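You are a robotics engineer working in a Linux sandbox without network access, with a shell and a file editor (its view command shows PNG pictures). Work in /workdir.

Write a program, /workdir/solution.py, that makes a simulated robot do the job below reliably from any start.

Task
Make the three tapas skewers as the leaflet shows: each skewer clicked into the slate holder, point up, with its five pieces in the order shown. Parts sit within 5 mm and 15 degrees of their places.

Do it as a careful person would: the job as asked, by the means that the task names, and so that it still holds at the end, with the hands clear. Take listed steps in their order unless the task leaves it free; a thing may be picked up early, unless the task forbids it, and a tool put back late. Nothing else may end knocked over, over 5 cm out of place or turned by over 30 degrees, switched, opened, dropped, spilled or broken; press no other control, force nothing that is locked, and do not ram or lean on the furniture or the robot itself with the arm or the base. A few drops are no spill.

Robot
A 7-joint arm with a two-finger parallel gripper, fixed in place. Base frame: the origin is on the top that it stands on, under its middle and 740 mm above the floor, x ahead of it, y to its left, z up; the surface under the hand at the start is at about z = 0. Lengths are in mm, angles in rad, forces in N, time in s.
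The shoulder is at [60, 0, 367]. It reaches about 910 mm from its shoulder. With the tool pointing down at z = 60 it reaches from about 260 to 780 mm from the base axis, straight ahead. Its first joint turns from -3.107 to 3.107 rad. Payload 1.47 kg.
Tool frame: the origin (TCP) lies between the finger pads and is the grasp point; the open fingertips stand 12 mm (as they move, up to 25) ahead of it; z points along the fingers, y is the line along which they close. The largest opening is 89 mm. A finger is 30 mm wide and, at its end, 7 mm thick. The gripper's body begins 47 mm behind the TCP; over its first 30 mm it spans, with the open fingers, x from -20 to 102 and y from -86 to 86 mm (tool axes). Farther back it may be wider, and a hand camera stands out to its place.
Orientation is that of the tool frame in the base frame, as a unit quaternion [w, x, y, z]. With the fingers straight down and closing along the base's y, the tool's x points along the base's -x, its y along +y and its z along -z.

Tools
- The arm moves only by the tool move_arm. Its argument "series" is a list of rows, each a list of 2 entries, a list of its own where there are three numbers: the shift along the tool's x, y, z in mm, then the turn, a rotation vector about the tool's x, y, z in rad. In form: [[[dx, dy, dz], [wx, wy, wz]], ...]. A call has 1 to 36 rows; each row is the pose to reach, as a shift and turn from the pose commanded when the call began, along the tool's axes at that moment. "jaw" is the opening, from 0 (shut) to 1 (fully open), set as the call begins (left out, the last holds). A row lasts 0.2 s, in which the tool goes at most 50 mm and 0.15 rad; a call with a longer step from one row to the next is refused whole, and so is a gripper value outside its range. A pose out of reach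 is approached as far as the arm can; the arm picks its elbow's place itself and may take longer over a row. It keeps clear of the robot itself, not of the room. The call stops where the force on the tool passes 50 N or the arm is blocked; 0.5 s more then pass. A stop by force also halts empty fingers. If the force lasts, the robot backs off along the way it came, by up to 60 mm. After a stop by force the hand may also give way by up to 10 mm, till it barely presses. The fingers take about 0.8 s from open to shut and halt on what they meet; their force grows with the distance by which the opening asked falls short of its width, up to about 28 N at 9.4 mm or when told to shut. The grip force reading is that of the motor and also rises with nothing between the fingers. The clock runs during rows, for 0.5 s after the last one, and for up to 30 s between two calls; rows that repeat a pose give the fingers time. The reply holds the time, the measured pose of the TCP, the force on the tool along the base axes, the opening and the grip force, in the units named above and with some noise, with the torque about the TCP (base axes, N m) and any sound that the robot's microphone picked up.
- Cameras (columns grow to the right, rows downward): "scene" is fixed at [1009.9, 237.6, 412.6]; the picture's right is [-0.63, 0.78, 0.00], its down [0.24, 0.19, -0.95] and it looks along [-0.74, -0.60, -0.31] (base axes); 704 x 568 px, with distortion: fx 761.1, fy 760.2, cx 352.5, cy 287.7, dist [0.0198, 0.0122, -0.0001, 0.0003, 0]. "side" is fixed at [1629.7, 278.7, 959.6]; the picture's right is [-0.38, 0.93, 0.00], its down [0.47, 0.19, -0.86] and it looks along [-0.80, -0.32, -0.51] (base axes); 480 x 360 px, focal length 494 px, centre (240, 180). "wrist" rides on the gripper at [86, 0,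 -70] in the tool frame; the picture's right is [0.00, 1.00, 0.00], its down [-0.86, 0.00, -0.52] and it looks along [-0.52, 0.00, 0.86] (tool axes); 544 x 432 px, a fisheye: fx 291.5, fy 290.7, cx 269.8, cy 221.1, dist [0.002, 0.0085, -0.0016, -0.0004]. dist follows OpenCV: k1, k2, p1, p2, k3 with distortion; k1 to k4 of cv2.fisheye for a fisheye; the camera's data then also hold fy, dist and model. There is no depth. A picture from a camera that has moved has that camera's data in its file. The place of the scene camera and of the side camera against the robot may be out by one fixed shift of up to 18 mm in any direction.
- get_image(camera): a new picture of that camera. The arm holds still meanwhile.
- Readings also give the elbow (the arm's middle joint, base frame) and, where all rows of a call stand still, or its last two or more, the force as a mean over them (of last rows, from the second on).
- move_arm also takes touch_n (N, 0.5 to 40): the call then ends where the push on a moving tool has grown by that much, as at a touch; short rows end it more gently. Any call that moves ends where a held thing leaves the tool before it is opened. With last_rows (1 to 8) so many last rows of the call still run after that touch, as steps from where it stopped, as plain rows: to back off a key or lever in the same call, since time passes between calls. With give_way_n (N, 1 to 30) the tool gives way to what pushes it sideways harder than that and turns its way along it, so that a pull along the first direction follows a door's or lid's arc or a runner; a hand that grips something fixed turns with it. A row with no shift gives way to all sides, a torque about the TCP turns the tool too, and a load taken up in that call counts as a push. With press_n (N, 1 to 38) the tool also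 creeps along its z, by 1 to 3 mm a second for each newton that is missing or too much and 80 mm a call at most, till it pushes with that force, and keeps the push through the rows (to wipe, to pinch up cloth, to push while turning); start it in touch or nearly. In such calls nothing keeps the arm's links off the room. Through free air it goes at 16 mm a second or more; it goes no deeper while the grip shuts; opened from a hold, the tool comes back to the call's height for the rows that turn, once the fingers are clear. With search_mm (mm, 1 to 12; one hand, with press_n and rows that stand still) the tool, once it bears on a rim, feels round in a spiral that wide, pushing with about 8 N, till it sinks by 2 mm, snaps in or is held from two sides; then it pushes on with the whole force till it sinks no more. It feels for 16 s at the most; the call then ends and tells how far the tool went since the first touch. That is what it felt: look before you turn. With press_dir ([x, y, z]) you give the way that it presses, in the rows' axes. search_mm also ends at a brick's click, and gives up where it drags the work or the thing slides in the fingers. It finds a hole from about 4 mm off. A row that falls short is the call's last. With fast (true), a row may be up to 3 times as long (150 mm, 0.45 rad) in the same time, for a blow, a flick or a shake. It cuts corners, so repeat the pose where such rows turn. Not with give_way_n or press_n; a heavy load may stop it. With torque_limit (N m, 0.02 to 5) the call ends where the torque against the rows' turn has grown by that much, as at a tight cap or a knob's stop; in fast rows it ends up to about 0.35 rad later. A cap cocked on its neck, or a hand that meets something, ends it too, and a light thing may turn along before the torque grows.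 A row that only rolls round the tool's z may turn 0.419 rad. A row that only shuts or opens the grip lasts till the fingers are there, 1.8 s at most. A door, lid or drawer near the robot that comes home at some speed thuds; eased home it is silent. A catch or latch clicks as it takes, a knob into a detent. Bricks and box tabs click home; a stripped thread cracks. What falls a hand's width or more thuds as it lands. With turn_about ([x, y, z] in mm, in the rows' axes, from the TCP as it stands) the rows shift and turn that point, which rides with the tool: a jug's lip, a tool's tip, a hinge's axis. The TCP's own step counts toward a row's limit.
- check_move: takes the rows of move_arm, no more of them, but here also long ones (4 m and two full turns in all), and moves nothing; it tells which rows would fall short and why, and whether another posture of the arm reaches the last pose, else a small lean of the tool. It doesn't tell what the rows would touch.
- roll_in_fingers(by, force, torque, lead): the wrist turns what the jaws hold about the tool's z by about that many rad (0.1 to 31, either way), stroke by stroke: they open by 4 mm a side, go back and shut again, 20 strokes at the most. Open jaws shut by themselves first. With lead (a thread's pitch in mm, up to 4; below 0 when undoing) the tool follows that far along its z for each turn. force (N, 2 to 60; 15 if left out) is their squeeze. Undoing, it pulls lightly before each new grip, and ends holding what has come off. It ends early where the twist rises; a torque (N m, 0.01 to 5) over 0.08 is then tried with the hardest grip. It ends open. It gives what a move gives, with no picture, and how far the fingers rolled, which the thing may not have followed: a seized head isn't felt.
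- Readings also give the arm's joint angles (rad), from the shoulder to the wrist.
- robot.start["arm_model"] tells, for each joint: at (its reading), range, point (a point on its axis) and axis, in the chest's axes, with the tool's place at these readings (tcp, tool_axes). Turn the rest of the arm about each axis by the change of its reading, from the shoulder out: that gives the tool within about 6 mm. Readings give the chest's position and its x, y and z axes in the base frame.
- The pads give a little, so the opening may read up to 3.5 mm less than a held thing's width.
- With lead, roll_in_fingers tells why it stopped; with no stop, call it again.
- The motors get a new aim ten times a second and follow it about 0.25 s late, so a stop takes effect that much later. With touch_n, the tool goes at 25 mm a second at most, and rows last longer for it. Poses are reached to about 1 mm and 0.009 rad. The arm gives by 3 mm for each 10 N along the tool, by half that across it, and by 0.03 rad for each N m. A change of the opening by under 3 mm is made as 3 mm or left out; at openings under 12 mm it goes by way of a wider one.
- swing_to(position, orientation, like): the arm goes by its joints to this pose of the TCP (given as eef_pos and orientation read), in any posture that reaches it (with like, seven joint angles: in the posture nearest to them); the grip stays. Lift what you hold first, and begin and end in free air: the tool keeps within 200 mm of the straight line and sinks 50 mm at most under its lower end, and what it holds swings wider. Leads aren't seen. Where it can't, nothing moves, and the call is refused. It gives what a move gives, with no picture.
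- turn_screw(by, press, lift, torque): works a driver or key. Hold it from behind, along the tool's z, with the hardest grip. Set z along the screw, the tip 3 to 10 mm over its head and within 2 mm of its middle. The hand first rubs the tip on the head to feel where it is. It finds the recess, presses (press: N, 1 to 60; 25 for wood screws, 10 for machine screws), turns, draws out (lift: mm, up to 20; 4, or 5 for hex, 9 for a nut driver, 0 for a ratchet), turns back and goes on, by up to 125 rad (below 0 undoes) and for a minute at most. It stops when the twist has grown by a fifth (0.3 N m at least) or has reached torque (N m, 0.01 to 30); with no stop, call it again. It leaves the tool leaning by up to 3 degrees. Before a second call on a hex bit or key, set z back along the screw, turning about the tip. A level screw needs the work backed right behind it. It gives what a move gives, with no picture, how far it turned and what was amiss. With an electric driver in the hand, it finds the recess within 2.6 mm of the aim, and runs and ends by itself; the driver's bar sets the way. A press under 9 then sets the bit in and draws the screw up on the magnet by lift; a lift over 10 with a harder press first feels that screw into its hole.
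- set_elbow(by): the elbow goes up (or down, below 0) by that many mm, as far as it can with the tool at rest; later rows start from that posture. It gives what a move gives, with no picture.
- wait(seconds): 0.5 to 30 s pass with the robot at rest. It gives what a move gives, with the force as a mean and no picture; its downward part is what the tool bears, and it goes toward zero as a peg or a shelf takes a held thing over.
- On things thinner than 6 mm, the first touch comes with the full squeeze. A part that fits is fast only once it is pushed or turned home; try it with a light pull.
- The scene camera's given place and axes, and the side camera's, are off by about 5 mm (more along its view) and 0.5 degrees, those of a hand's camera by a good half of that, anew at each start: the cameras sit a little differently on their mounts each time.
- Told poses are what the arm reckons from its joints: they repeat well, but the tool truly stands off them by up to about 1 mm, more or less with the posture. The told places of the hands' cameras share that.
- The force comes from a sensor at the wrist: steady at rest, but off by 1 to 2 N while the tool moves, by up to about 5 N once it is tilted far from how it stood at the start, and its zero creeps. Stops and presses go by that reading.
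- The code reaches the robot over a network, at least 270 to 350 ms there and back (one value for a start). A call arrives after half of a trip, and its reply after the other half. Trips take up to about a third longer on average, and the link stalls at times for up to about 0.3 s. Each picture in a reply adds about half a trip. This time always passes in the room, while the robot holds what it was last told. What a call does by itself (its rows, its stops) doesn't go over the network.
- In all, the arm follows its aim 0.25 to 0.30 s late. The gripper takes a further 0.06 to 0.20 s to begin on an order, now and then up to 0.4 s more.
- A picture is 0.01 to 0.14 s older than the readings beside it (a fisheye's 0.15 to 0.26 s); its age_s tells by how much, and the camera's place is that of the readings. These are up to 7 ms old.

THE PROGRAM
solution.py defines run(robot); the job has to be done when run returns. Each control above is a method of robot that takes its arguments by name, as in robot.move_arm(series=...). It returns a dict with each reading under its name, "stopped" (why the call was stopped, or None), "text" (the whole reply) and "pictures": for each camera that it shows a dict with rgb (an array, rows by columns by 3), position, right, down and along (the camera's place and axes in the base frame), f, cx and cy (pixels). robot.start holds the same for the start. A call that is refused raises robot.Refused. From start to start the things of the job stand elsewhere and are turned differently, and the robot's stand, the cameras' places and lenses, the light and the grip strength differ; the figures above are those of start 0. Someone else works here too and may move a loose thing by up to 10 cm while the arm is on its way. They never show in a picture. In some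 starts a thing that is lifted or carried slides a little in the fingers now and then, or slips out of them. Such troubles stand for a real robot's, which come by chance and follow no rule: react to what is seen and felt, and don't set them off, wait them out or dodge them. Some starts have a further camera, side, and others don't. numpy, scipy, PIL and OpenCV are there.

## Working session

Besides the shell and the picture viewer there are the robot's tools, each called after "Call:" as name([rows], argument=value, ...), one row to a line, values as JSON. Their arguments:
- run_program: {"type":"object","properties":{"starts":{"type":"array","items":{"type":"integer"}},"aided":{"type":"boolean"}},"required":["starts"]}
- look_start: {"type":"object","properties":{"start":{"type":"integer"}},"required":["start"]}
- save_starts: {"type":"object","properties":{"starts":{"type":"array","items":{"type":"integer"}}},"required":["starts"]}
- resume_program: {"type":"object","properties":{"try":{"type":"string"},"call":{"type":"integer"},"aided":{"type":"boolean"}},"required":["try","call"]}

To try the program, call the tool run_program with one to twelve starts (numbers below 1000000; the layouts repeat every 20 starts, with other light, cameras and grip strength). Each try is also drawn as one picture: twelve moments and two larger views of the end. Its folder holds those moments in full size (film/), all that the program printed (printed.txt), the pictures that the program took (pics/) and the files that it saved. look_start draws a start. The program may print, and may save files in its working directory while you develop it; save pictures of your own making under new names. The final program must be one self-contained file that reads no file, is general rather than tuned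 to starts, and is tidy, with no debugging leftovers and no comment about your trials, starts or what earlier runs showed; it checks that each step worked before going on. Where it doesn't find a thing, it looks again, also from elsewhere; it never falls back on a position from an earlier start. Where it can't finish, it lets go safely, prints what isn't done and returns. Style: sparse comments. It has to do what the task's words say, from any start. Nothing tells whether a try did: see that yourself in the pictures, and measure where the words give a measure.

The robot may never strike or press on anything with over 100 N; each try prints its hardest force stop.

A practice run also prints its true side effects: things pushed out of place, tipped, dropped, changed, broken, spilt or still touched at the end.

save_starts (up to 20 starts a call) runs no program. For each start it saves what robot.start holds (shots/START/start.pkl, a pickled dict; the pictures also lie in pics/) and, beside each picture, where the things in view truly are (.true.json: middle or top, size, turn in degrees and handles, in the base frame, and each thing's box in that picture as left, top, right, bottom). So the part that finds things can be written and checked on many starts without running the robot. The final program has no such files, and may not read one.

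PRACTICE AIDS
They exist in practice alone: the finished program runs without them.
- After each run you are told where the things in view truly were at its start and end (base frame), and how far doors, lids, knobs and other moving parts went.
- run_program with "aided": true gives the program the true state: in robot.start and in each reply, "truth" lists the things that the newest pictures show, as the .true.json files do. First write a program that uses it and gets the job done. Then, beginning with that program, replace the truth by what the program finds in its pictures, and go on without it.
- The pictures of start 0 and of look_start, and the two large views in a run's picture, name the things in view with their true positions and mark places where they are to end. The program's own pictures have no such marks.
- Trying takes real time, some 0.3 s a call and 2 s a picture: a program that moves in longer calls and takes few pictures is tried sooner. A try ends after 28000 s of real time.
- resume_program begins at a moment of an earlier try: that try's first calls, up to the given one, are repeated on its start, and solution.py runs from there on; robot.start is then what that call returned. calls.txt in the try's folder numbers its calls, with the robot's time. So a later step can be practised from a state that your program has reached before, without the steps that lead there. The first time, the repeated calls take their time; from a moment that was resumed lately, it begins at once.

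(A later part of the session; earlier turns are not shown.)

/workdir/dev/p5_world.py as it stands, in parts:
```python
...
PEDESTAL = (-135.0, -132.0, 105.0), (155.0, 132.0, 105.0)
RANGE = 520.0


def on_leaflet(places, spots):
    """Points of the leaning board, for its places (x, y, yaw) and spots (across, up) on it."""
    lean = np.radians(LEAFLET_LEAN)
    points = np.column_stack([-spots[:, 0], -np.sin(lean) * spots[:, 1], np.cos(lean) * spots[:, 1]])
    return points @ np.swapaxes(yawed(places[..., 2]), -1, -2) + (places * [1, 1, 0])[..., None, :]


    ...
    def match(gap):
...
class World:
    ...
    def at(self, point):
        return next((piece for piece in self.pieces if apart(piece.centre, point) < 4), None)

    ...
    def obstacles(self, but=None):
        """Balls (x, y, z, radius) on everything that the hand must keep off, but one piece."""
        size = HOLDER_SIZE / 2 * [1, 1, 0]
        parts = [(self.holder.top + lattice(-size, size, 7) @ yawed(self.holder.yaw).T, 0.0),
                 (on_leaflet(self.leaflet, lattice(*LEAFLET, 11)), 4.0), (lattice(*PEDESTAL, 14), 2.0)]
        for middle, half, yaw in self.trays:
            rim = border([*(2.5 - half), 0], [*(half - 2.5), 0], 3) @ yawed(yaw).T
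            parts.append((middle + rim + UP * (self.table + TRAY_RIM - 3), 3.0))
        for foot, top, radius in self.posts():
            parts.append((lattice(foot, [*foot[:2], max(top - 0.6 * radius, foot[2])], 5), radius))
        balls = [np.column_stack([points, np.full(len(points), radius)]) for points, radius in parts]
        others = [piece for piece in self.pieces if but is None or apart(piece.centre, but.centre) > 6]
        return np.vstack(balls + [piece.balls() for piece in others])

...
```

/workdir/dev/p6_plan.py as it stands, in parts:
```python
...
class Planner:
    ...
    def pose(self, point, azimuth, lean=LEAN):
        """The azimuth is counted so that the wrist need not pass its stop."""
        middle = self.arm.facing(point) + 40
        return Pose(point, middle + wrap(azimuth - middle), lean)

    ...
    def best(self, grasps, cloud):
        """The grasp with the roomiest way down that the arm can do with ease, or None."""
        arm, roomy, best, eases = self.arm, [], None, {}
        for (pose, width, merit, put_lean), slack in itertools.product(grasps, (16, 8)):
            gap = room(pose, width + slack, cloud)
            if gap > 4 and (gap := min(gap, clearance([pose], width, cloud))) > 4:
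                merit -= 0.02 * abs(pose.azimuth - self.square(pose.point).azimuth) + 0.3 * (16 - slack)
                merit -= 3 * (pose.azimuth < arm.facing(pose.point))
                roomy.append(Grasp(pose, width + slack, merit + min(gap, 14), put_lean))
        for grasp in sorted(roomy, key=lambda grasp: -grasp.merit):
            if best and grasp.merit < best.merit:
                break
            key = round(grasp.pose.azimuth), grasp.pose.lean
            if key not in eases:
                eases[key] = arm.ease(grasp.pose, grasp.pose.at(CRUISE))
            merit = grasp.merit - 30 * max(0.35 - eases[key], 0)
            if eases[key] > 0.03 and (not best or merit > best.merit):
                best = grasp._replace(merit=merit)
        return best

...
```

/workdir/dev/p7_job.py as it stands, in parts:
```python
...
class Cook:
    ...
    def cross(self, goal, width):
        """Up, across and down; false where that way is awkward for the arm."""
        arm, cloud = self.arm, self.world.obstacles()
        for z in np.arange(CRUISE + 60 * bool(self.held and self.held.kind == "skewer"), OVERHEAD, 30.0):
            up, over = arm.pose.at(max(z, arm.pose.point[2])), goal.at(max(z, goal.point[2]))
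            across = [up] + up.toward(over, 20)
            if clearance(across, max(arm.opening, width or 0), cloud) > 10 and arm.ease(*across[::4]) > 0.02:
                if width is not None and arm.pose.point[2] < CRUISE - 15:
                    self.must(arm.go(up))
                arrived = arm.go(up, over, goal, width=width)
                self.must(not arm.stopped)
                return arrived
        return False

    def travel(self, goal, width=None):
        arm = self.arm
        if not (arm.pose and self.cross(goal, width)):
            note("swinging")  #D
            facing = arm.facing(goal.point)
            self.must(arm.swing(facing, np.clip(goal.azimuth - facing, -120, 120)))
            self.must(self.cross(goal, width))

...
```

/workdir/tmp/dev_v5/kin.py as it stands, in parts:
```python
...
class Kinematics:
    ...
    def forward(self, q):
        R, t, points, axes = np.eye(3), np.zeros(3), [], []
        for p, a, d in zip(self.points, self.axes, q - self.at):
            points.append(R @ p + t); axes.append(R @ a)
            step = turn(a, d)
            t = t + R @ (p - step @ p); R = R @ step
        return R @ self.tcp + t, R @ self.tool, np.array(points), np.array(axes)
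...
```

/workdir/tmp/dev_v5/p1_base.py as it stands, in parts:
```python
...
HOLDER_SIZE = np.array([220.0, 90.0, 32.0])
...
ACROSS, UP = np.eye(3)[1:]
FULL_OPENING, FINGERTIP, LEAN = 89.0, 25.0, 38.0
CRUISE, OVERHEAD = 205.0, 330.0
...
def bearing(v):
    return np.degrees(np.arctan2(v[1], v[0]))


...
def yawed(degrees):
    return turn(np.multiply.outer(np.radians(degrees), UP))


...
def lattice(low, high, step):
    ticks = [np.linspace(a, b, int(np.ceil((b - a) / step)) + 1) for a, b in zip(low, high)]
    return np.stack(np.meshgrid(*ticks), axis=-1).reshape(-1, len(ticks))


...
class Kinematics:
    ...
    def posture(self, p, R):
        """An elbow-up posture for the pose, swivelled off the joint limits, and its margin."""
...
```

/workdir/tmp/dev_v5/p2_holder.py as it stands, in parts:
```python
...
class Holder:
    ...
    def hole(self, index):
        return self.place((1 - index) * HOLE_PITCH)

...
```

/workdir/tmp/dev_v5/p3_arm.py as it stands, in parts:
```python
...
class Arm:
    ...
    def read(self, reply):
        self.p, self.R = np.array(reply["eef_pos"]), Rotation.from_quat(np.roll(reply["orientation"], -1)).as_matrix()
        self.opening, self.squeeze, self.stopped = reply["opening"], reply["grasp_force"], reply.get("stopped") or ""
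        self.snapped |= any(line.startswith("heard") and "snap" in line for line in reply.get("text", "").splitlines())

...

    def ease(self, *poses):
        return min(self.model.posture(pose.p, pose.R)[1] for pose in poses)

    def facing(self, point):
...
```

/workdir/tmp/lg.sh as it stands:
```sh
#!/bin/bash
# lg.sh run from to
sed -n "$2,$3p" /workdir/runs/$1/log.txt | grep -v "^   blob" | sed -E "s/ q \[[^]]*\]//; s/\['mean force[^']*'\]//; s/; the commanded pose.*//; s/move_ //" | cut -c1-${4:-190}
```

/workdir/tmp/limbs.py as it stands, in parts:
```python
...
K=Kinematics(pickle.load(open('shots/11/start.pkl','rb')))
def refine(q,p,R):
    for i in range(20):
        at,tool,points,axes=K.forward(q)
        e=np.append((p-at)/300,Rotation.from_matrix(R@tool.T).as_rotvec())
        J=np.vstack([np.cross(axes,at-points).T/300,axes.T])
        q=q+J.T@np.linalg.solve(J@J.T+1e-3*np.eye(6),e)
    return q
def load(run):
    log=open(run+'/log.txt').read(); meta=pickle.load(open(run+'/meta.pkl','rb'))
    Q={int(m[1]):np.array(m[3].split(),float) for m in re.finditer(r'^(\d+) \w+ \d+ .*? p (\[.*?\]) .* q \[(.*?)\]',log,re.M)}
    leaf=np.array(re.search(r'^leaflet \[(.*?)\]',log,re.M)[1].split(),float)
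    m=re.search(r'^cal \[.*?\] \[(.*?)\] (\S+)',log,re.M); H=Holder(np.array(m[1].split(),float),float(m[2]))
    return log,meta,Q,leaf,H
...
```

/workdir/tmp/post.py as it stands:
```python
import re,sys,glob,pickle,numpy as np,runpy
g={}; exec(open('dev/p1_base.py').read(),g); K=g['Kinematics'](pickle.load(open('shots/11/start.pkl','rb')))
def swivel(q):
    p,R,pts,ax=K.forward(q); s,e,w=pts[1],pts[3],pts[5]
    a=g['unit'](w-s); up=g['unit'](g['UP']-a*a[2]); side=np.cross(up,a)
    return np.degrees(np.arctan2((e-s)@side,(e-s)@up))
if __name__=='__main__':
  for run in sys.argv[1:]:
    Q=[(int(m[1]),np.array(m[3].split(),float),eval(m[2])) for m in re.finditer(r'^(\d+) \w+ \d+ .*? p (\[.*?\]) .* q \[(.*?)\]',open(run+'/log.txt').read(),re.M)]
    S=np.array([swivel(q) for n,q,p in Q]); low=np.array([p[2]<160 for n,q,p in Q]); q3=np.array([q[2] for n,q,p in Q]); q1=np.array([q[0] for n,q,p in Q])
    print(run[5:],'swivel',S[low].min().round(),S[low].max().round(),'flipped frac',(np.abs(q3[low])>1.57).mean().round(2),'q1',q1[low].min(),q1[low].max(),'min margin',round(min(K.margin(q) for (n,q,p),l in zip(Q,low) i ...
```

View /workdir/tmp/a.png

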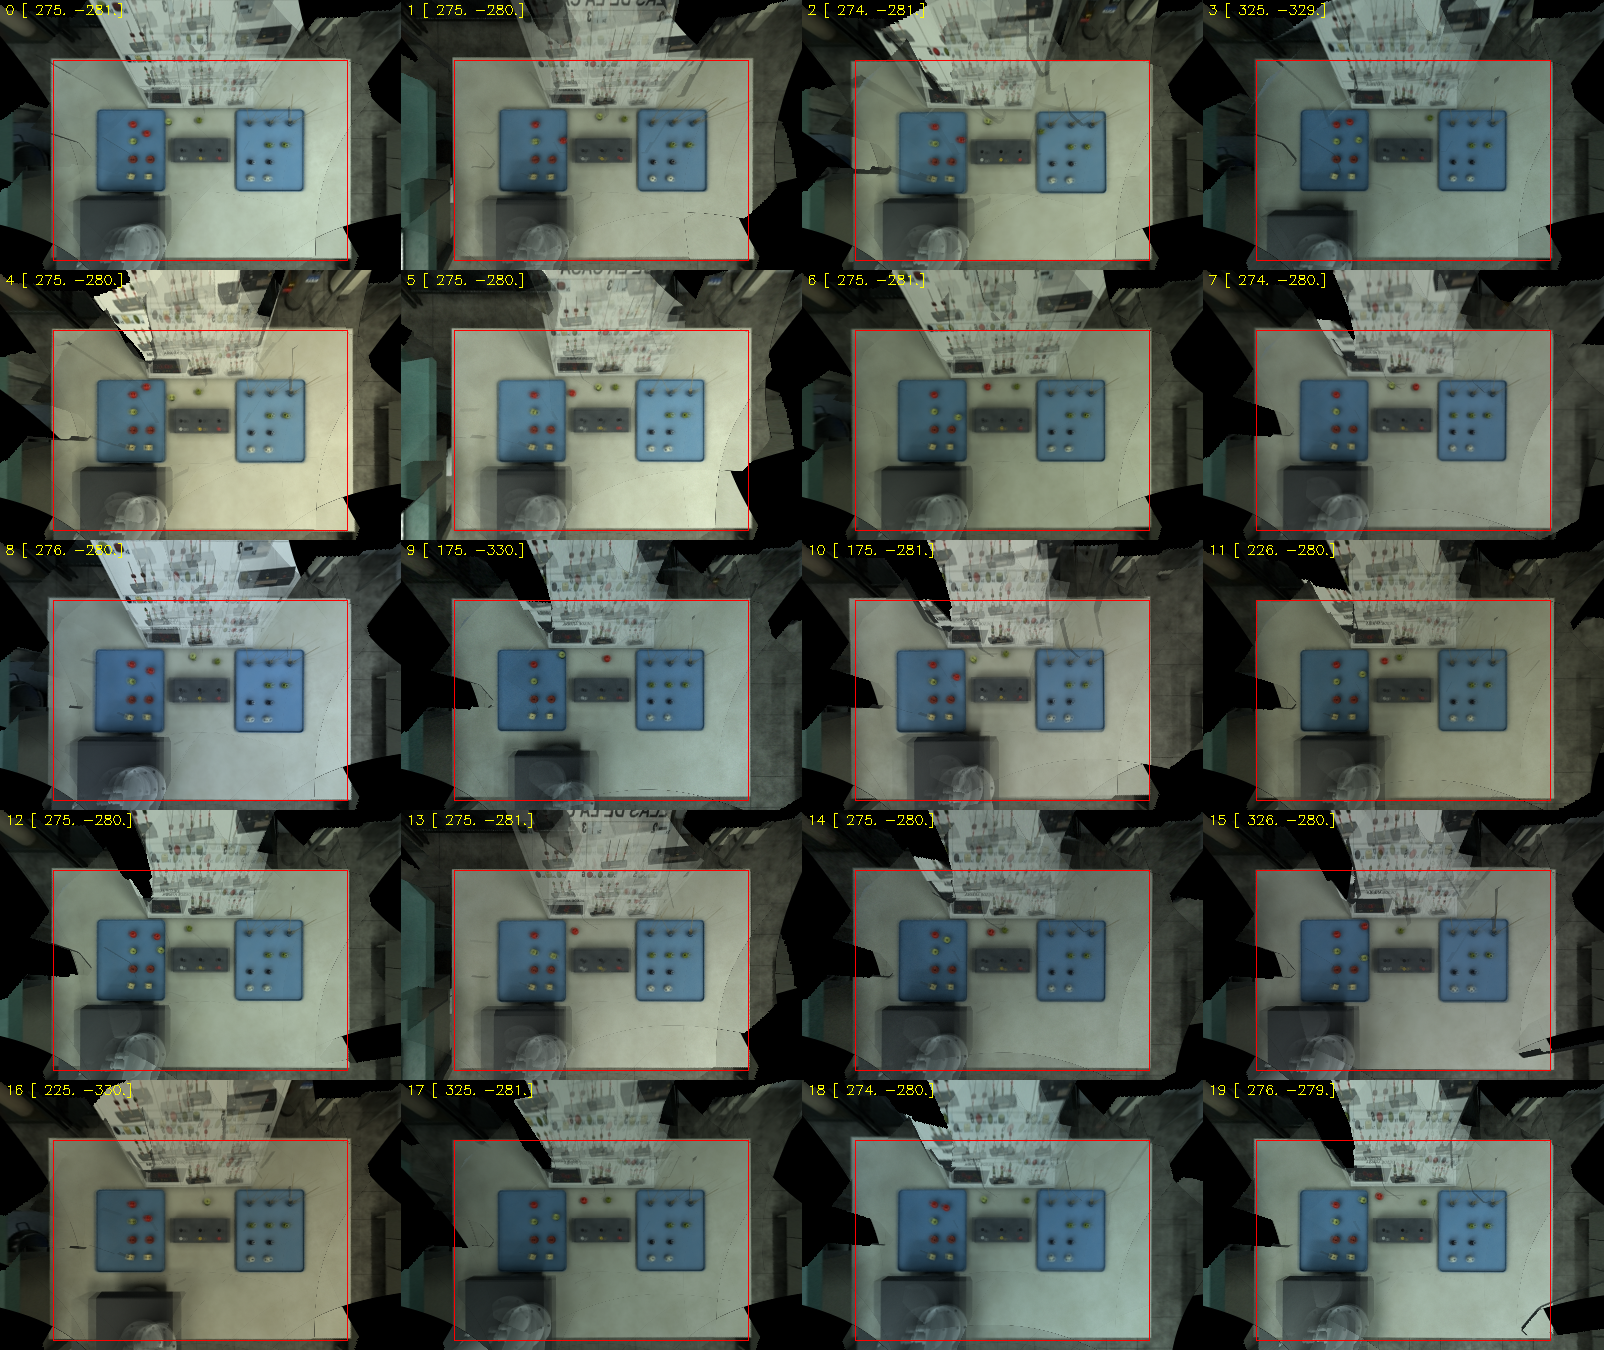

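```bash
cd /workdir && python - <<'E'
import re,numpy as np
for run in ('034_start28','033_start20'):
    tag='';last=None;out=[]
    for l in open(f'runs/{run}/log.txt'):
        if l.startswith('##'): tag=l[3:].strip()
        if l.startswith('grasp'): g=l.split(']')[1].split()[0]
        m=re.match(r'^(\d+) (\w+) (\d+) .*? p (\[.*?\]) .* q \[(.*?)\]',l)
        if m:
            q=np.array(m[5].split(),float)
            if last is not None and (abs(q[2]-last[2])>0.5 or m[2]=='swing'): print(run,m[1],m[2],tag[:22],g if 'look' in tag else '',m[4],q[:3],q[6])
            last=q
E
```

```text
034_start28 3 swing search -69.65462242110  [205.4, -394.5, 357.5] [-1.2 -0.1 -0.1] -2.2
034_start28 167 move_ look cheese 90 [70.8, -186.5, 80.5] [ 0.5 -0.5 -2.2] -2.7
034_start28 227 move_ look gherkin -150 [252.1, -400.2, 323.3] [-2.4 -0.8  1.4] 1.3
034_start28 228 move_ look gherkin -150 [251.8, -408.8, 76.5] [-2.9 -1.1  2.1] 1.6
034_start28 232 move_ look gherkin -150 [258.0, -410.3, 351.7] [-2.6 -0.8  1.4] 1.4
034_start28 235 swing look gherkin -150 [316.1, -333.6, 357.4] [-1.  -0.1  0. ] -2.2
034_start28 250 move_ look gherkin -150 [253.1, -408.7, 235.3] [-2.6 -1.1  1.6] 1.3
034_start28 259 move_ hover gherkin 2  [208.9, -309.9, 323.7] [-0.9 -0.2 -0.6] -2.3
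034_start28 282 move_ look cheese 108 [4.4, -183.2, 80.5] [ 0.2 -0.7 -2. ] -2.8
034_start28 312 move_ look green olive -170 [332.4, -377.2, 293.7] [-2.5 -1.   1.6] 1.4
034_start28 321 move_ hover green olive 0  [341.3, -310.9, 323.7] [-0.5 -0.2 -0.6] -1.8
033_start20 3 swing search -67.09847188447  [222.4, -387.3, 357.3] [-1.3 -0.1  0. ] -2.2
033_start20 111 swing hover chorizo 1  [315.1, -334.2, 358.1] [-1.  -0.1  0. ] -2.2
033_start20 152 swing look chorizo -220 [85.2, -419.9, 357.5] [-1.4 -0.1 -0. ] 2.2
033_start20 163 swing hover chorizo 2  [252.1, -374.5, 357.4] [-1.1 -0.1 -0.1] -2.2
033_start20 186 move_ look cheese 90 [71.4, -185.9, 80.8] [ 0.5 -0.5 -2.2] -2.7
033_start20 254 move_ hover gherkin 2  [205.5, -286.5, 230.2] [ 0.7 -0.5 -1.8] -2.5
033_start20 306 move_ look green olive -160 [269.0, -387.5, 293.5] [-2.5 -1.   1.5] 1.3
033_start20 315 move_ hover green olive 0  [323.4, -309.3, 324.5] [-0.4 -0.2 -0.8] -2.0
```

```bash
cd /workdir && cat > tmp/l5.py <<'E'
import sys; sys.path.insert(0,'tmp')
from limbs import *
D=[]
for run in sys.argv[1:]:
    log,meta,Q,leaf,H=load(run)
    L=np.vstack([on_leaflet(leaf,lattice(*LEAFLET,8))]+[H.hole(i)+UP*144 for i in range(3)])
    for m in meta:
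        if m['tag'].split()[0] in('between','examine','hover'):
            n=max(k for k in Q if k<m['n']); R=Rotation.from_quat(np.roll(m['quat'],-1)).as_matrix(); p=np.array(m['p'])
            q=refine(Q[n],p,R); w=K.forward(q)[2][5]; qm,_=K.posture(p,R); wm=K.forward(qm)[2][5]
            d=lambda x:np.linalg.norm(L-x,axis=1).min()
            D.append((np.linalg.norm(w-wm),d(w),d(wm),abs(wm[0]-H.top[0]),run[5:],m['tag'],round(bearing(np.cross(UP,R[:,1])))))
a=np.array([d[:4] for d in D]); print(len(a),np.percentile(a[:,0],[50,90,99,100]),np.percentile(a[:,3],[50,90,99,100]))
for d in sorted(D,key=lambda d:min(d[1:3]))[:14]: print(np.array(d[:4]),d[4:])
print()
for d in sorted(D,key=lambda d:-d[0])[:6]: print(np.array(d[:4]),d[4:])
E
python tmp/l5.py runs/034* runs/033* runs/032* runs/029*
```

```text
573 [18.  31.  55.5 81.6] [104.4 318.6 376.7 396.5]
[81.6 48.1 98.6 47. ] ('034_start28', 'between gherkin', -150)
[72.9 52.6 94.8 61.6] ('034_start21', 'between gherkin', -150)
[67.3 68.3 96.8 81.2] ('033_start20', 'between green olive', -160)
[ 53.1  77.   93.9 105.1] ('033_start27', 'between tomato', -140)
[ 53.5  77.8 106.2  83.8] ('029_start35', 'between green olive', -170)
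[ 65.5  78.6 100.3  95.7] ('029_start34', 'between green olive', -160)
[ 52.4  90.  104.2 114.9] ('029_start37', 'between green olive', -160)
[ 52.1  91.  104.9 115.9] ('034_start57', 'between green olive', -160)
[ 39.9  98.  127.5 156.1] ('034_start28', 'between onion', 90)
[ 39.9  98.7 128.2 156.3] ('034_start21', 'between onion', 90)
[ 39.8  98.7 128.1 156.9] ('029_start33', 'between onion', 90)
[ 40.9  99.3 130.2 159.4] ('029_start31', 'between onion', 90)
[  4.9 103.  106.2  85.4] ('034_start76', 'between gherkin', 0)
[  4.1 103.6 106.3  84.8] ('033_start56', 'between gherkin', 0)

[81.6 48.1 98.6 47. ] ('034_start28', 'between gherkin', -150)
[72.9 52.6 94.8 61.6] ('034_start21', 'between gherkin', -150)
[67.3 68.3 96.8 81.2] ('033_start20', 'between green olive', -160)
[ 65.5  78.6 100.3  95.7] ('029_start34', 'between green olive', -160)
[ 58.6 105.5 108.7 138. ] ('034_start21', 'between green olive', -140)
[ 57.8 117.8 116.6 150.7] ('033_start38', 'between green olive', -140)
```

```bash
cd /workdir && python - <<'E'
import re
def sub(f,a,b):
    s=open(f).read(); assert s.count(a)==1,(f,a,s.count(a)); open(f,'w').write(s.replace(a,b))
sub('dev/p1_base.py',"FULL_OPENING, FINGERTIP, LEAN = 89.0, 25.0, 38.0","FULL_OPENING, FINGERTIP, WRIST_RADIUS, LEAN = 89.0, 25.0, 75.0, 38.0")
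sub('dev/p3_arm.py','''    def ease(self, *poses):
        return min(self.model.posture(pose.p, pose.R)[1] for pose in poses)
''','''    def ease(self, poses, cloud):
        """The least margin of the joints in rad; 100 mm of room round the wrist count as one."""
        postures, margins = zip(*(self.model.posture(pose.p, pose.R) for pose in poses))
        wrists = [self.model.forward(q)[2][5] for q in postures]
        return min(*margins, ((cdist(wrists, cloud[:, :3]) - cloud[:, 3]).min() - WRIST_RADIUS) / 100)
''')
sub('dev/p6_plan.py',"arm.ease(grasp.pose, grasp.pose.at(CRUISE))","arm.ease([grasp.pose, grasp.pose.at(CRUISE)], cloud)")
sub('dev/p7_job.py',"arm.ease(*across[::4]) > 0.02","arm.ease(across[::4], cloud) > 0.02")
sub('dev/p7_job.py','''        arm = self.arm
        if not (arm.pose and self.cross(goal, width)):
''','''        """A long twist would let the elbow stray, so the empty hand makes it by the joints."""
        arm = self.arm
        direct = arm.pose and (self.held or abs(goal.azimuth - arm.pose.azimuth) < 150)
        if not (direct and self.cross(goal, width)):
''')
sub('dev/p5_world.py',"RANGE = 520.0\n","# Other furniture may stand right by the table's ends.\nTABLE_ENDS = (-600.0, -360.0, -30.0), (-600.0, 440.0, 150.0)\nRANGE = 520.0\n")
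s=open('dev/p5_world.py').read()
s=s.replace("TABLE_ENDS = (-600.0, -360.0, -30.0), (-600.0, 440.0, 150.0)","TABLE_END = (600.0, -360.0, -30.0), (600.0, 440.0, 150.0)")
s=s.replace('''        size = HOLDER_SIZE / 2 * [1, 1, 0]
        parts = [(self.holder.top + lattice(-size, size, 7) @ yawed(self.holder.yaw).T, 0.0),
''','''        size, end = HOLDER_SIZE / 2 * [1, 1, 0], lattice(*TABLE_END, 25)
        fixed = np.vstack([lattice(-size, size, 7), end, end * [-1, 1, 1]])
        parts = [(self.holder.top + fixed @ yawed(self.holder.yaw).T, 0.0),
''')
open('dev/p5_world.py','w').write(s)
E
grep -n "ease(" dev/*.py tmp/*.py | head; ./build.sh dev
```

```text
dev/e12.py:21:            cook.release()
dev/e9.py:13:    cook.release()
dev/e9.py:20:            cook.release()
dev/p3_arm.py:146:    def ease(self, poses, cloud):
dev/p6_plan.py:39:                eases[key] = arm.ease([grasp.pose, grasp.pose.at(CRUISE)], cloud)
dev/p7_job.py:28:            if clearance(across, max(arm.opening, width or 0), cloud) > 10 and arm.ease(across[::4], cloud) > 0.02:
dev/p7_job.py:175:    def release(self):
dev/p7_job.py:192:        self.release()
dev/p7_job.py:297:        self.release()
dev/p7_job.py:326:        self.release()
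1500 solution.py
```

Call:
run_program(starts=[28,21,20,27,34,35], aided=true)

```text
start 28: the program ran to its end; ended at 714 s after 369 calls; force stops 0; side effects: none; picture: runs/037_start28/film.png
truly, at the start (base frame, mm): slate skewer holder middle [275.0, -280.0, 16.0], turned 180.0 degrees; gherkin chunk middle [248.0, -411.0, 8.0], turned -125.0 degrees; pearl onion middle [471.0, -172.0, 14.0], turned 180.0 degrees; cherry tomato middle [82.0, -356.0, 16.0], turned 165.0 degrees; black olive middle [473.0, -235.0, 15.0], turned 180.0 degrees; green olive middle [342.0, -392.0, 13.0], turned 42.0 degrees; chorizo slice middle [77.0, -245.0, 10.0], turned 180.0 degrees; cheese cube middle [71.0, -180.0, 12.0], turned 180.0 degrees; green olive middle [545.0, -300.0, 17.0], turned -163.0 degrees; cheese cube middle [3.0, -180.0, 12.0], turned -163.0 degrees; cherry tomato middle [10.0, -380.0, 16.0], turned -163.0 degrees; chorizo slice middle [9.0, -245.0, 10.0], turned -163.0 degrees; pearl onion middle [539.0, -172.0, 14.0], turned -163.0 degrees; gherkin chunk middle [11.0, -315.0, 12.0], turned -163.0 degrees; green olive middle [609.0, -300.0, 17.0], turned -146.0 degrees; black olive middle [547.0, -235.0, 15.0], turned -163.0 degrees
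truly, at the end (base frame, mm): slate skewer holder middle [275.0, -280.0, 16.0], turned -180.0 degrees; gherkin chunk middle [206.0, -280.0, 94.0], turned -13.0 degrees; pearl onion middle [345.0, -279.0, 80.0], turned 180.0 degrees; cherry tomato middle [274.0, -279.0, 136.0], turned -157.0 degrees; black olive middle [345.0, -279.0, 125.0], turned 180.0 degrees; green olive middle [344.0, -279.0, 149.0], turned -67.0 degrees; chorizo slice middle [205.0, -279.0, 60.0], turned -154.0 degrees; cheese cube middle [275.0, -279.0, 116.0], turned 180.0 degrees; green olive middle [274.0, -281.0, 95.0], turned -158.0 degrees; cheese cube middle [275.0, -280.0, 74.0], turned 180.0 degrees; cherry tomato middle [345.0, -279.0, 102.0], turned -158.0 degrees; chorizo slice middle [274.0, -280.0, 60.0], turned 23.0 degrees; pearl onion middle [206.0, -280.0, 76.0], turned -157.0 degrees; gherkin chunk middle [344.0, -280.0, 62.0], turned -81.0 degrees; green olive middle [204.0, -279.0, 115.0], turned -136.0 degrees; black olive middle [205.0, -279.0, 139.0], turned -158.0 degrees
Mishap: stopped in row 10: the held thing left the tool
Mishap: the cheese is gone from its place

start 21: the program ran to its end; ended at 683 s after 339 calls; force stops 0; side effects: none; picture: runs/037_start21/film.png
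truly, at the start (base frame, mm): slate skewer holder middle [275.0, -280.0, 16.0], turned -180.0 degrees; gherkin chunk middle [265.0, -413.0, 8.0], turned 113.0 degrees; pearl onion middle [471.0, -172.0, 14.0], turned -180.0 degrees; cherry tomato middle [120.0, -319.0, 16.0], turned 152.0 degrees; black olive middle [473.0, -235.0, 15.0], turned -180.0 degrees; green olive middle [361.0, -402.0, 13.0], turned 114.0 degrees; chorizo slice middle [77.0, -245.0, 10.0], turned 180.0 degrees; cheese cube middle [71.0, -180.0, 12.0], turned 180.0 degrees; green olive middle [545.0, -300.0, 17.0], turned -163.0 degrees; cheese cube middle [3.0, -180.0, 12.0], turned -163.0 degrees; cherry tomato middle [10.0, -380.0, 16.0], turned -163.0 degrees; chorizo slice middle [9.0, -245.0, 10.0], turned -163.0 degrees; pearl onion middle [539.0, -172.0, 14.0], turned -163.0 degrees; gherkin chunk middle [11.0, -315.0, 12.0], turned -163.0 degrees; green olive middle [609.0, -300.0, 17.0], turned -146.0 degrees; black olive middle [547.0, -235.0, 15.0], turned -163.0 degrees
truly, at the end (base frame, mm): slate skewer holder middle [275.0, -280.0, 16.0], turned 180.0 degrees; gherkin chunk middle [205.0, -280.0, 94.0], turned 171.0 degrees; pearl onion middle [344.0, -281.0, 80.0], turned 180.0 degrees; cherry tomato middle [275.0, -280.0, 136.0], turned -139.0 degrees; black olive middle [206.0, -280.0, 139.0], turned -180.0 degrees; green olive middle [345.0, -279.0, 149.0], turned -7.0 degrees; chorizo slice middle [276.0, -280.0, 60.0], turned -116.0 degrees; cheese cube middle [274.0, -281.0, 74.0], turned -179.0 degrees; green olive middle [275.0, -280.0, 95.0], turned -158.0 degrees; cheese cube middle [275.0, -280.0, 116.0], turned 179.0 degrees; cherry tomato middle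 [345.0, -279.0, 102.0], turned -157.0 degrees; chorizo slice middle [204.0, -281.0, 60.0], turned -94.0 degrees; pearl onion middle [205.0, -281.0, 76.0], turned -157.0 degrees; gherkin chunk middle [346.0, -281.0, 62.0], turned -81.0 degrees; green olive middle [205.0, -280.0, 115.0], turned -141.0 degrees; black olive middle [346.0, -279.0, 125.0], turned -165.0 degrees
Mishap: the gherkin is gone from its place

start 20: the program ran to its end; ended at 649 s after 334 calls; force stops 0; side effects: none; picture: runs/037_start20/film.png
truly, at the start (base frame, mm): slate skewer holder middle [275.0, -280.0, 16.0], turned 180.0 degrees; gherkin chunk middle [148.0, -392.0, 8.0], turned 160.0 degrees; pearl onion middle [471.0, -172.0, 14.0], turned 180.0 degrees; cherry tomato middle [63.0, -345.0, 16.0], turned 139.0 degrees; black olive middle [473.0, -235.0, 15.0], turned 180.0 degrees; green olive middle [269.0, -397.0, 13.0], turned 99.0 degrees; chorizo slice middle [77.0, -245.0, 10.0], turned 180.0 degrees; cheese cube middle [71.0, -180.0, 12.0], turned 180.0 degrees; green olive middle [545.0, -300.0, 17.0], turned -163.0 degrees; cheese cube middle [3.0, -180.0, 12.0], turned -163.0 degrees; cherry tomato middle [10.0, -380.0, 16.0], turned -163.0 degrees; chorizo slice middle [9.0, -245.0, 10.0], turned -163.0 degrees; pearl onion middle [539.0, -172.0, 14.0], turned -163.0 degrees; gherkin chunk middle [11.0, -315.0, 12.0], turned -163.0 degrees; green olive middle [609.0, -300.0, 17.0], turned -146.0 degrees; black olive middle [547.0, -235.0, 15.0], turned -163.0 degrees
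truly, at the end (base frame, mm): slate skewer holder middle [275.0, -280.0, 16.0], turned -180.0 degrees; gherkin chunk middle [204.0, -280.0, 94.0], turned -112.0 degrees; pearl onion middle [344.0, -281.0, 80.0], turned 180.0 degrees; cherry tomato middle [275.0, -279.0, 136.0], turned 158.0 degrees; black olive middle [205.0, -281.0, 139.0], turned 180.0 degrees; green olive middle [345.0, -280.0, 149.0], turned -2.0 degrees; chorizo slice middle [274.0, -281.0, 60.0], turned -115.0 degrees; cheese cube middle [275.0, -281.0, 74.0], turned -179.0 degrees; green olive middle [274.0, -279.0, 95.0], turned -158.0 degrees; cheese cube middle [275.0, -281.0, 116.0], turned -180.0 degrees; cherry tomato middle [344.0, -280.0, 102.0], turned -157.0 degrees; chorizo slice middle [205.0, -281.0, 60.0], turned -99.0 degrees; pearl onion middle [204.0, -281.0, 76.0], turned -158.0 degrees; gherkin chunk middle [344.0, -280.0, 62.0], turned -81.0 degrees; green olive middle [204.0, -281.0, 115.0], turned -136.0 degrees; black olive middle [344.0, -280.0, 125.0], turned -158.0 degrees
Mishap: the chorizo is not between the fingers

start 27: the program ran to its end; ended at 599 s after 323 calls; force stops 0; side effects: none; picture: runs/037_start27/film.png
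truly, at the start (base frame, mm): slate skewer holder middle [275.0, -280.0, 16.0], turned 180.0 degrees; gherkin chunk middle [229.0, -417.0, 8.0], turned 10.0 degrees; pearl onion middle [471.0, -172.0, 14.0], turned 180.0 degrees; cherry tomato middle [324.0, -411.0, 12.0], turned 55.0 degrees; black olive middle [473.0, -235.0, 15.0], turned 180.0 degrees; green olive middle [475.0, -300.0, 17.0], turned 180.0 degrees; chorizo slice middle [77.0, -245.0, 10.0], turned 180.0 degrees; cheese cube middle [71.0, -180.0, 12.0], turned 180.0 degrees; green olive middle [545.0, -300.0, 17.0], turned -163.0 degrees; cheese cube middle [3.0, -180.0, 12.0], turned -163.0 degrees; cherry tomato middle [10.0, -380.0, 16.0], turned -163.0 degrees; chorizo slice middle [9.0, -245.0, 10.0], turned -163.0 degrees; pearl onion middle [539.0, -172.0, 14.0], turned -163.0 degrees; gherkin chunk middle [11.0, -315.0, 12.0], turned -163.0 degrees; green olive middle [609.0, -300.0, 17.0], turned -146.0 degrees; black olive middle [547.0, -235.0, 15.0], turned -163.0 degrees
truly, at the end (base frame, mm): slate skewer holder middle [275.0, -280.0, 16.0], turned 180.0 degrees; gherkin chunk middle [204.0, -281.0, 94.0], turned 115.0 degrees; pearl onion middle [205.0, -280.0, 76.0], turned 180.0 degrees; cherry tomato middle [275.0, -279.0, 136.0], turned -56.0 degrees; black olive middle [345.0, -279.0, 125.0], turned 180.0 degrees; green olive middle [204.0, -280.0, 115.0], turned 180.0 degrees; chorizo slice middle [204.0, -280.0, 60.0], turned -156.0 degrees; cheese cube middle [274.0, -281.0, 74.0], turned 180.0 degrees; green olive middle [275.0, -279.0, 95.0], turned -157.0 degrees; cheese cube middle [275.0, -281.0, 116.0], turned -179.0 degrees; cherry tomato middle [345.0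, -280.0, 102.0], turned -145.0 degrees; chorizo slice middle [275.0, -281.0, 60.0], turned -94.0 degrees; pearl onion middle [345.0, -281.0, 80.0], turned -160.0 degrees; gherkin chunk middle [345.0, -280.0, 62.0], turned -82.0 degrees; green olive middle [345.0, -279.0, 149.0], turned -135.0 degrees; black olive middle [205.0, -280.0, 139.0], turned -157.0 degrees

start 34: the program ran to its end; ended at 596 s after 313 calls; force stops 0; side effects: none; picture: runs/037_start34/film.png
truly, at the start (base frame, mm): slate skewer holder middle [275.0, -280.0, 16.0], turned 180.0 degrees; gherkin chunk middle [56.0, -361.0, 12.0], turned -75.0 degrees; pearl onion middle [471.0, -172.0, 14.0], turned 180.0 degrees; cherry tomato middle [230.0, -391.0, 12.0], turned -163.0 degrees; black olive middle [473.0, -235.0, 15.0], turned 180.0 degrees; green olive middle [284.0, -398.0, 13.0], turned -32.0 degrees; chorizo slice middle [77.0, -245.0, 10.0], turned 180.0 degrees; cheese cube middle [71.0, -180.0, 12.0], turned 180.0 degrees; green olive middle [545.0, -300.0, 17.0], turned -163.0 degrees; cheese cube middle [3.0, -180.0, 12.0], turned -163.0 degrees; cherry tomato middle [10.0, -380.0, 16.0], turned -163.0 degrees; chorizo slice middle [9.0, -245.0, 10.0], turned -163.0 degrees; pearl onion middle [539.0, -172.0, 14.0], turned -163.0 degrees; gherkin chunk middle [11.0, -315.0, 12.0], turned -163.0 degrees; green olive middle [609.0, -300.0, 17.0], turned -146.0 degrees; black olive middle [547.0, -235.0, 15.0], turned -163.0 degrees
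truly, at the end (base frame, mm): slate skewer holder middle [275.0, -280.0, 16.0], turned 180.0 degrees; gherkin chunk middle [346.0, -281.0, 62.0], turned -16.0 degrees; pearl onion middle [345.0, -281.0, 80.0], turned 76.0 degrees; cherry tomato middle [275.0, -279.0, 136.0], turned -67.0 degrees; black olive middle [345.0, -280.0, 125.0], turned 180.0 degrees; green olive middle [344.0, -280.0, 149.0], turned -144.0 degrees; chorizo slice middle [275.0, -281.0, 60.0], turned -128.0 degrees; cheese cube middle [276.0, -280.0, 74.0], turned -180.0 degrees; green olive middle [275.0, -279.0, 95.0], turned -157.0 degrees; cheese cube middle [275.0, -281.0, 116.0], turned 180.0 degrees; cherry tomato middle [345.0, -280.0, 102.0], turned -157.0 degrees; chorizo slice middle [205.0, -281.0, 60.0], turned -94.0 degrees; pearl onion middle [205.0, -281.0, 76.0], turned -158.0 degrees; gherkin chunk middle [205.0, -280.0, 94.0], turned -112.0 degrees; green olive middle [205.0, -279.0, 115.0], turned -136.0 degrees; black olive middle [206.0, -279.0, 139.0], turned -158.0 degrees

start 35: the program ran to its end; ended at 605 s after 315 calls; force stops 0; side effects: none; picture: runs/037_start35/film.png
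truly, at the start (base frame, mm): slate skewer holder middle [325.0, -280.0, 16.0], turned 180.0 degrees; gherkin chunk middle [165.0, -290.0, 12.0], turned -13.0 degrees; pearl onion middle [521.0, -172.0, 14.0], turned 180.0 degrees; cherry tomato middle [167.0, -411.0, 16.0], turned -119.0 degrees; black olive middle [523.0, -235.0, 15.0], turned 180.0 degrees; green olive middle [310.0, -395.0, 13.0], turned 123.0 degrees; chorizo slice middle [127.0, -245.0, 10.0], turned 180.0 degrees; cheese cube middle [121.0, -180.0, 12.0], turned 180.0 degrees; green olive middle [595.0, -300.0, 17.0], turned -163.0 degrees; cheese cube middle [53.0, -180.0, 12.0], turned -163.0 degrees; cherry tomato middle [60.0, -380.0, 16.0], turned -163.0 degrees; chorizo slice middle [59.0, -245.0, 10.0], turned -163.0 degrees; pearl onion middle [589.0, -172.0, 14.0], turned -163.0 degrees; gherkin chunk middle [61.0, -315.0, 12.0], turned -163.0 degrees; green olive middle [659.0, -300.0, 17.0], turned -146.0 degrees; black olive middle [597.0, -235.0, 15.0], turned -163.0 degrees
truly, at the end (base frame, mm): slate skewer holder middle [325.0, -280.0, 16.0], turned -180.0 degrees; gherkin chunk middle [256.0, -280.0, 94.0], turned 60.0 degrees; pearl onion middle [395.0, -281.0, 80.0], turned 180.0 degrees; cherry tomato middle [325.0, -280.0, 136.0], turned 1.0 degrees; black olive middle [256.0, -280.0, 139.0], turned 180.0 degrees; green olive middle [395.0, -280.0, 149.0], turned 22.0 degrees; chorizo slice middle [324.0, -280.0, 60.0], turned -141.0 degrees; cheese cube middle [325.0, -280.0, 74.0], turned -180.0 degrees; green olive middle [325.0, -279.0, 95.0], turned -158.0 degrees; cheese cube middle [326.0, -280.0, 116.0], turned 180.0 degrees; cherry tomato middle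 [395.0, -280.0, 102.0], turned -157.0 degrees; chorizo slice middle [254.0, -281.0, 60.0], turned -106.0 degrees; pearl onion middle [256.0, -280.0, 76.0], turned -158.0 degrees; gherkin chunk middle [395.0, -280.0, 62.0], turned 164.0 degrees; green olive middle [255.0, -280.0, 115.0], turned -112.0 degrees; black olive middle [394.0, -281.0, 125.0], turned -150.0 degrees
```

```bash
cd /workdir && grep -c leant runs/037*/log.txt; python tmp/l5.py runs/037* | head -9; python tmp/post.py runs/037*; grep -c swinging runs/037*/log.txt | tr '\n' ' '; for r in 28 20; do echo; grep -n -E "MISHAP|DENT" runs/037_start$r/log.txt; done
```

```text
runs/037_start20/log.txt:0
runs/037_start21/log.txt:0
runs/037_start27/log.txt:0
runs/037_start28/log.txt:0
runs/037_start34/log.txt:0
runs/037_start35/log.txt:0
185 [ 21.   58.2  87.4 130.8] [101.5 312.3 375.2 425.8]
[ 49.5  95.8 125.4 113.2] ('037_start28', 'between gherkin', -20)
[ 39.7  99.4 128.4 157.5] ('037_start27', 'between onion', 90)
[  8.1 105.3 100.   97. ] ('037_start34', 'between green olive', -160)
[ 29.1 102.  123.1 151.5] ('037_start35', 'between onion', 90)
[  4.9 109.2 105.6  82.6] ('037_start35', 'between green olive', -170)
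[  7.2 113.7 108.6  92.3] ('037_start20', 'between green olive', -170)
[  9.8 119.8 127.7 155.8] ('037_start21', 'between onion', 90)
[  7.  124.5 120.4 136.7] ('037_start27', 'between tomato', -160)
037_start20 swivel -80.0 7.0 flipped frac 0.46 q1 -2.1 2.1 min margin 0.05
037_start21 swivel -71.0 10.0 flipped frac 0.36 q1 -1.9 2.1 min margin -0.05
037_start27 swivel -78.0 33.0 flipped frac 0.41 q1 -1.9 2.1 min margin -0.05
037_start28 swivel -77.0 2.0 flipped frac 0.43 q1 -2.0 2.1 min margin -0.4
037_start34 swivel -77.0 11.0 flipped frac 0.46 q1 -1.9 2.1 min margin -0.05
037_start35 swivel -74.0 9.0 flipped frac 0.17 q1 -2.5 2.1 min margin -0.4
runs/037_start20/log.txt:1 runs/037_start21/log.txt:2 runs/037_start27/log.txt:1 runs/037_start28/log.txt:1 runs/037_start34/log.txt:1 runs/037_start35/log.txt:1 
182:DENT [6.5, 0.1, 0.1]
200:MISHAP stopped in row 10: the held thing left the tool
321:MISHAP the cheese is gone from its place

205:MISHAP the chorizo is not between the fingers
```

```bash
cd /workdir && python - <<'E'
import re,numpy as np
for run in ('037_start28','037_start27'):
    tag='';last=None;out=[]
    for l in open(f'runs/{run}/log.txt'):
        if l.startswith('##'): tag=l[3:].strip()
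        if l.startswith('grasp'): g=l.split(']')[1].split()[0]
        m=re.match(r'^(\d+) (\w+) (\d+) .*? p (\[.*?\]) .* q \[(.*?)\]',l)
        if m:
            q=np.array(m[5].split(),float)
            if last is not None and (abs(q[2]-last[2])>0.5 or m[2]=='swing' or (q[5]<0.15 and last[5]>=0.15)): print(run[9:],m[1],m[2],tag[:22],g if 'look' in tag else '',m[4],q)
            last=q
E
tmp/lg.sh 037_start28 172 202 150; tmp/lg.sh 037_start20 190 206 150
```

```text
28 3 swing search -69.65462242110  [205.4, -394.5, 357.5] [-1.2 -0.1 -0.1  2.1  0.1  1.3 -2.2]
28 122 swing hover chorizo 1  [316.7, -333.3, 357.2] [-1.  -0.1  0.   2.1  0.1  1.3 -2.2]
28 182 move_ look cheese 90 [72.0, -186.6, 81.7] [ 0.5 -0.5 -2.2  2.6 -0.5  1.  -2.7]
28 184 move_ look cheese 90 [71.4, -186.6, 355.8] [-0.4 -0.7 -0.9  2.4 -0.2  1.9 -2.6]
28 186 swing look cheese 90 [316.3, -333.7, 356.8] [-1.  -0.1 -0.   2.1  0.1  1.3 -2.2]
28 201 move_ look cheese 108 [5.3, -184.8, 80.1] [ 0.3 -0.6 -2.1  2.6 -0.8  1.1 -2.8]
28 261 move_ look gherkin -20 [243.9, -408.7, 76.0] [ 0.8 -0.9 -2.   2.5  0.8 -0.2 -2.1]
28 322 swing look green olive -170 [306.5, -340.4, 356.8] [-0.8 -0.1 -0.   2.1 -0.2  1.3  2.2]
28 331 move_ hover green olive 0  [340.7, -311.6, 323.6] [ 0.4 -1.1 -1.3  2.4 -0.5  0.9 -1. ]
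27 3 swing search -24.42605668597  [442.5, -174.6, 357.2] [-0.5 -0.1  0.   2.1  0.1  1.3 -2.2]
27 155 move_ look cheese 90 [71.0, -185.8, 80.6] [ 0.5 -0.5 -2.2  2.6 -0.5  1.  -2.7]
27 215 move_ look gherkin -20 [222.7, -414.7, 76.1] [-0.4  0.7 -0.9  2.4  1.9  1.  -2.5]
27 223 move_ hover gherkin 2  [203.0, -284.7, 229.8] [ 0.7 -0.5 -1.8  2.2 -0.2  1.4 -2.6]
27 291 swing look tomato -160 [287.2, -353.6, 356.8] [-0.8 -0.1 -0.1  2.1 -0.2  1.2  1.9]
27 300 move_ hover tomato 1  [280.6, -312.6, 323.8] [ 0.3 -1.2 -1.3  2.3 -0.5  1.2 -1.2]
101 pic 22 wrist
seen chorizo [  76.9 -245.2   10.2] [0.75, 0.72, 0.44, 1.05]
102 2  t 201.7 p [73.2, -248.2, 66.0] F [-0.4, -1.0, 2.4] o 45.5 0.1  
103 7 {'touch_n': 3} t 204.0 p [72.6, -247.9, 35.5] F [-0.3, -1.0, 2.4] o 45.5 0.1  
## between chorizo
104 pic 23 wrist
seen [  76.9 -246.3   10.2] [0.73, 0.68, 0.38, 0.66]
105 2 {'jaw': 0.31} t 206.1 p [72.4, -247.9, 36.0] F [-0.4, -0.9, 2.8] o 22.0 6.5 stopped in row 2: the held thing left the tool
106 2 {'jaw': 0.31} t 207.4 p [72.5, -248.0, 35.8] F [-0.4, -1.0, 2.4] o 28.0 0.1  
107 2 {'jaw': 0.31} t 208.7 p [72.5, -248.0, 35.8] F [-0.3, -1.0, 2.5] o 28.0 0.1  
DENT [6.5, 0.1, 0.1]
108 2 {'jaw': 0.43} t 210.2 p [72.5, -248.0, 35.8] F [-0.3, -1.0, 2.4] o 38.0 0.0  
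grasp [   8.7 -245.    10.2] 20 46 2.5 12.6
## look chorizo
109 6  t 212.8 p [72.3, -247.1, 233.9] F [-0.5, -0.8, 2.1] o 38.0 0.1  
110 8 {'jaw': 0.52} t 215.3 p [3.5, -246.7, 80.9] F [-0.6, -1.1, 1.8] o 46.0 0.0  
111 pic 24 wrist
seen chorizo [   8.5 -245.1   10.2] [0.75, 0.71, 0.44, 0.95]
112 2  t 217.4 p [4.0, -246.7, 65.4] F [-0.5, -0.7, 2.0] o 46.0 0.1  
113 7 {'touch_n': 3} t 219.8 p [3.8, -247.2, 36.0] F [-0.7, -0.9, 1.9] o 46.0 0.1  
## between chorizo
114 pic 25 wrist
seen [   8.2 -245.4   10.2] [0.71, 0.68, 0.4, 0.9]
115 2 {'jaw': 0.31} t 222.2 p [3.8, -247.1, 36.2] F [-0.9, -0.8, 2.5] o 27.5 2.4  
116 2 {'jaw': 0.31} t 223.5 p [3.8, -247.1, 36.2] F [-0.9, -0.9, 2.5] o 27.5 2.4  
117 2 {'jaw': 0.31} t 224.8 p [3.8, -247.1, 36.2] F [-0.8, -0.8, 2.5] o 27.5 2.6  
## hover chorizo 1
118 17  t 227.5 p [126.2, -264.6, 233.9] F [-0.1, -1.2, 3.3] o 27.5 0.0 stopped in row 10: the held thing left the tool
MISHAP stopped in row 10: the held thing left the tool
119 pic 26 wrist
in hand [-2.1  1.2  0. ] [-0.75, 0.15, 0.4, 8.72]
111 2 {'jaw': 0.47} t 220.3 p [273.4, -287.6, 88.4] F [-0.1, 0.3, -0.3] o 41.5 0.1  
112 5  t 222.1 p [274.0, -286.9, 219.2] F [-0.3, 0.2, -0.4] o 41.5 0.1  
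## check chorizo 1
113 pic 25 wrist
on skewer [-1.6 -0.8  0. ] 0 [0.7, 0.61, 0.38, 0.36]
grasp [   8.6 -244.8   10.4] 20 46 2.5 12.6
## look chorizo
114 16 {'jaw': 0.52} t 227.0 p [3.3, -246.3, 80.4] F [-0.2, -0.1, -0.3] o 45.6 0.0  
115 pic 26 wrist
seen chorizo [   9.1 -244.9   10.4] [0.76, 0.7, 0.46, 0.86]
116 2  t 229.1 p [3.7, -246.2, 65.5] F [0.1, 0.1, 0.1] o 45.6 0.0  
117 7 {'touch_n': 3} t 231.4 p [4.1, -246.6, 35.5] F [0.2, 0.2, 0.1] o 45.6 0.1  
## between chorizo
118 pic 27 wrist
seen [  13.1 -247.5   10.4] [-1.01, 0.02, 0.01, 8.65]
MISHAP the chorizo is not between the fingers
119 8  t 234.4 p [4.5, -246.2, 354.6] F [-0.2, 0.2, 0.1] o 45.6 0.1  
```

```bash
cd /workdir && python - <<'E'
def sub(f,a,b):
    s=open(f).read(); assert s.count(a)==1,(f,a,s.count(a)); open(f,'w').write(s.replace(a,b))
sub('dev/p3_arm.py','''        self.snapped |= any(''','''        self.elbow_out = abs(reply["joint angles"][2]) > 1.2
        self.snapped |= any(''')
sub('dev/p7_job.py','''        """A long twist would let the elbow stray, so the empty hand makes it by the joints."""
        arm = self.arm
        direct = arm.pose and (self.held or abs(goal.azimuth - arm.pose.azimuth) < 150)
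''','''        """The empty hand goes by the joints where the elbow has strayed, or would in a long twist."""
        arm = self.arm
        direct = arm.pose and (self.held or not arm.elbow_out and abs(goal.azimuth - arm.pose.azimuth) < 85)
''')
s=open('tmp/l5.py').read().replace("('between','examine','hover')","('between','examine')"); open('tmp/l5.py','w').write(s)
E
./build.sh dev
```

```text
1501 solution.py
```

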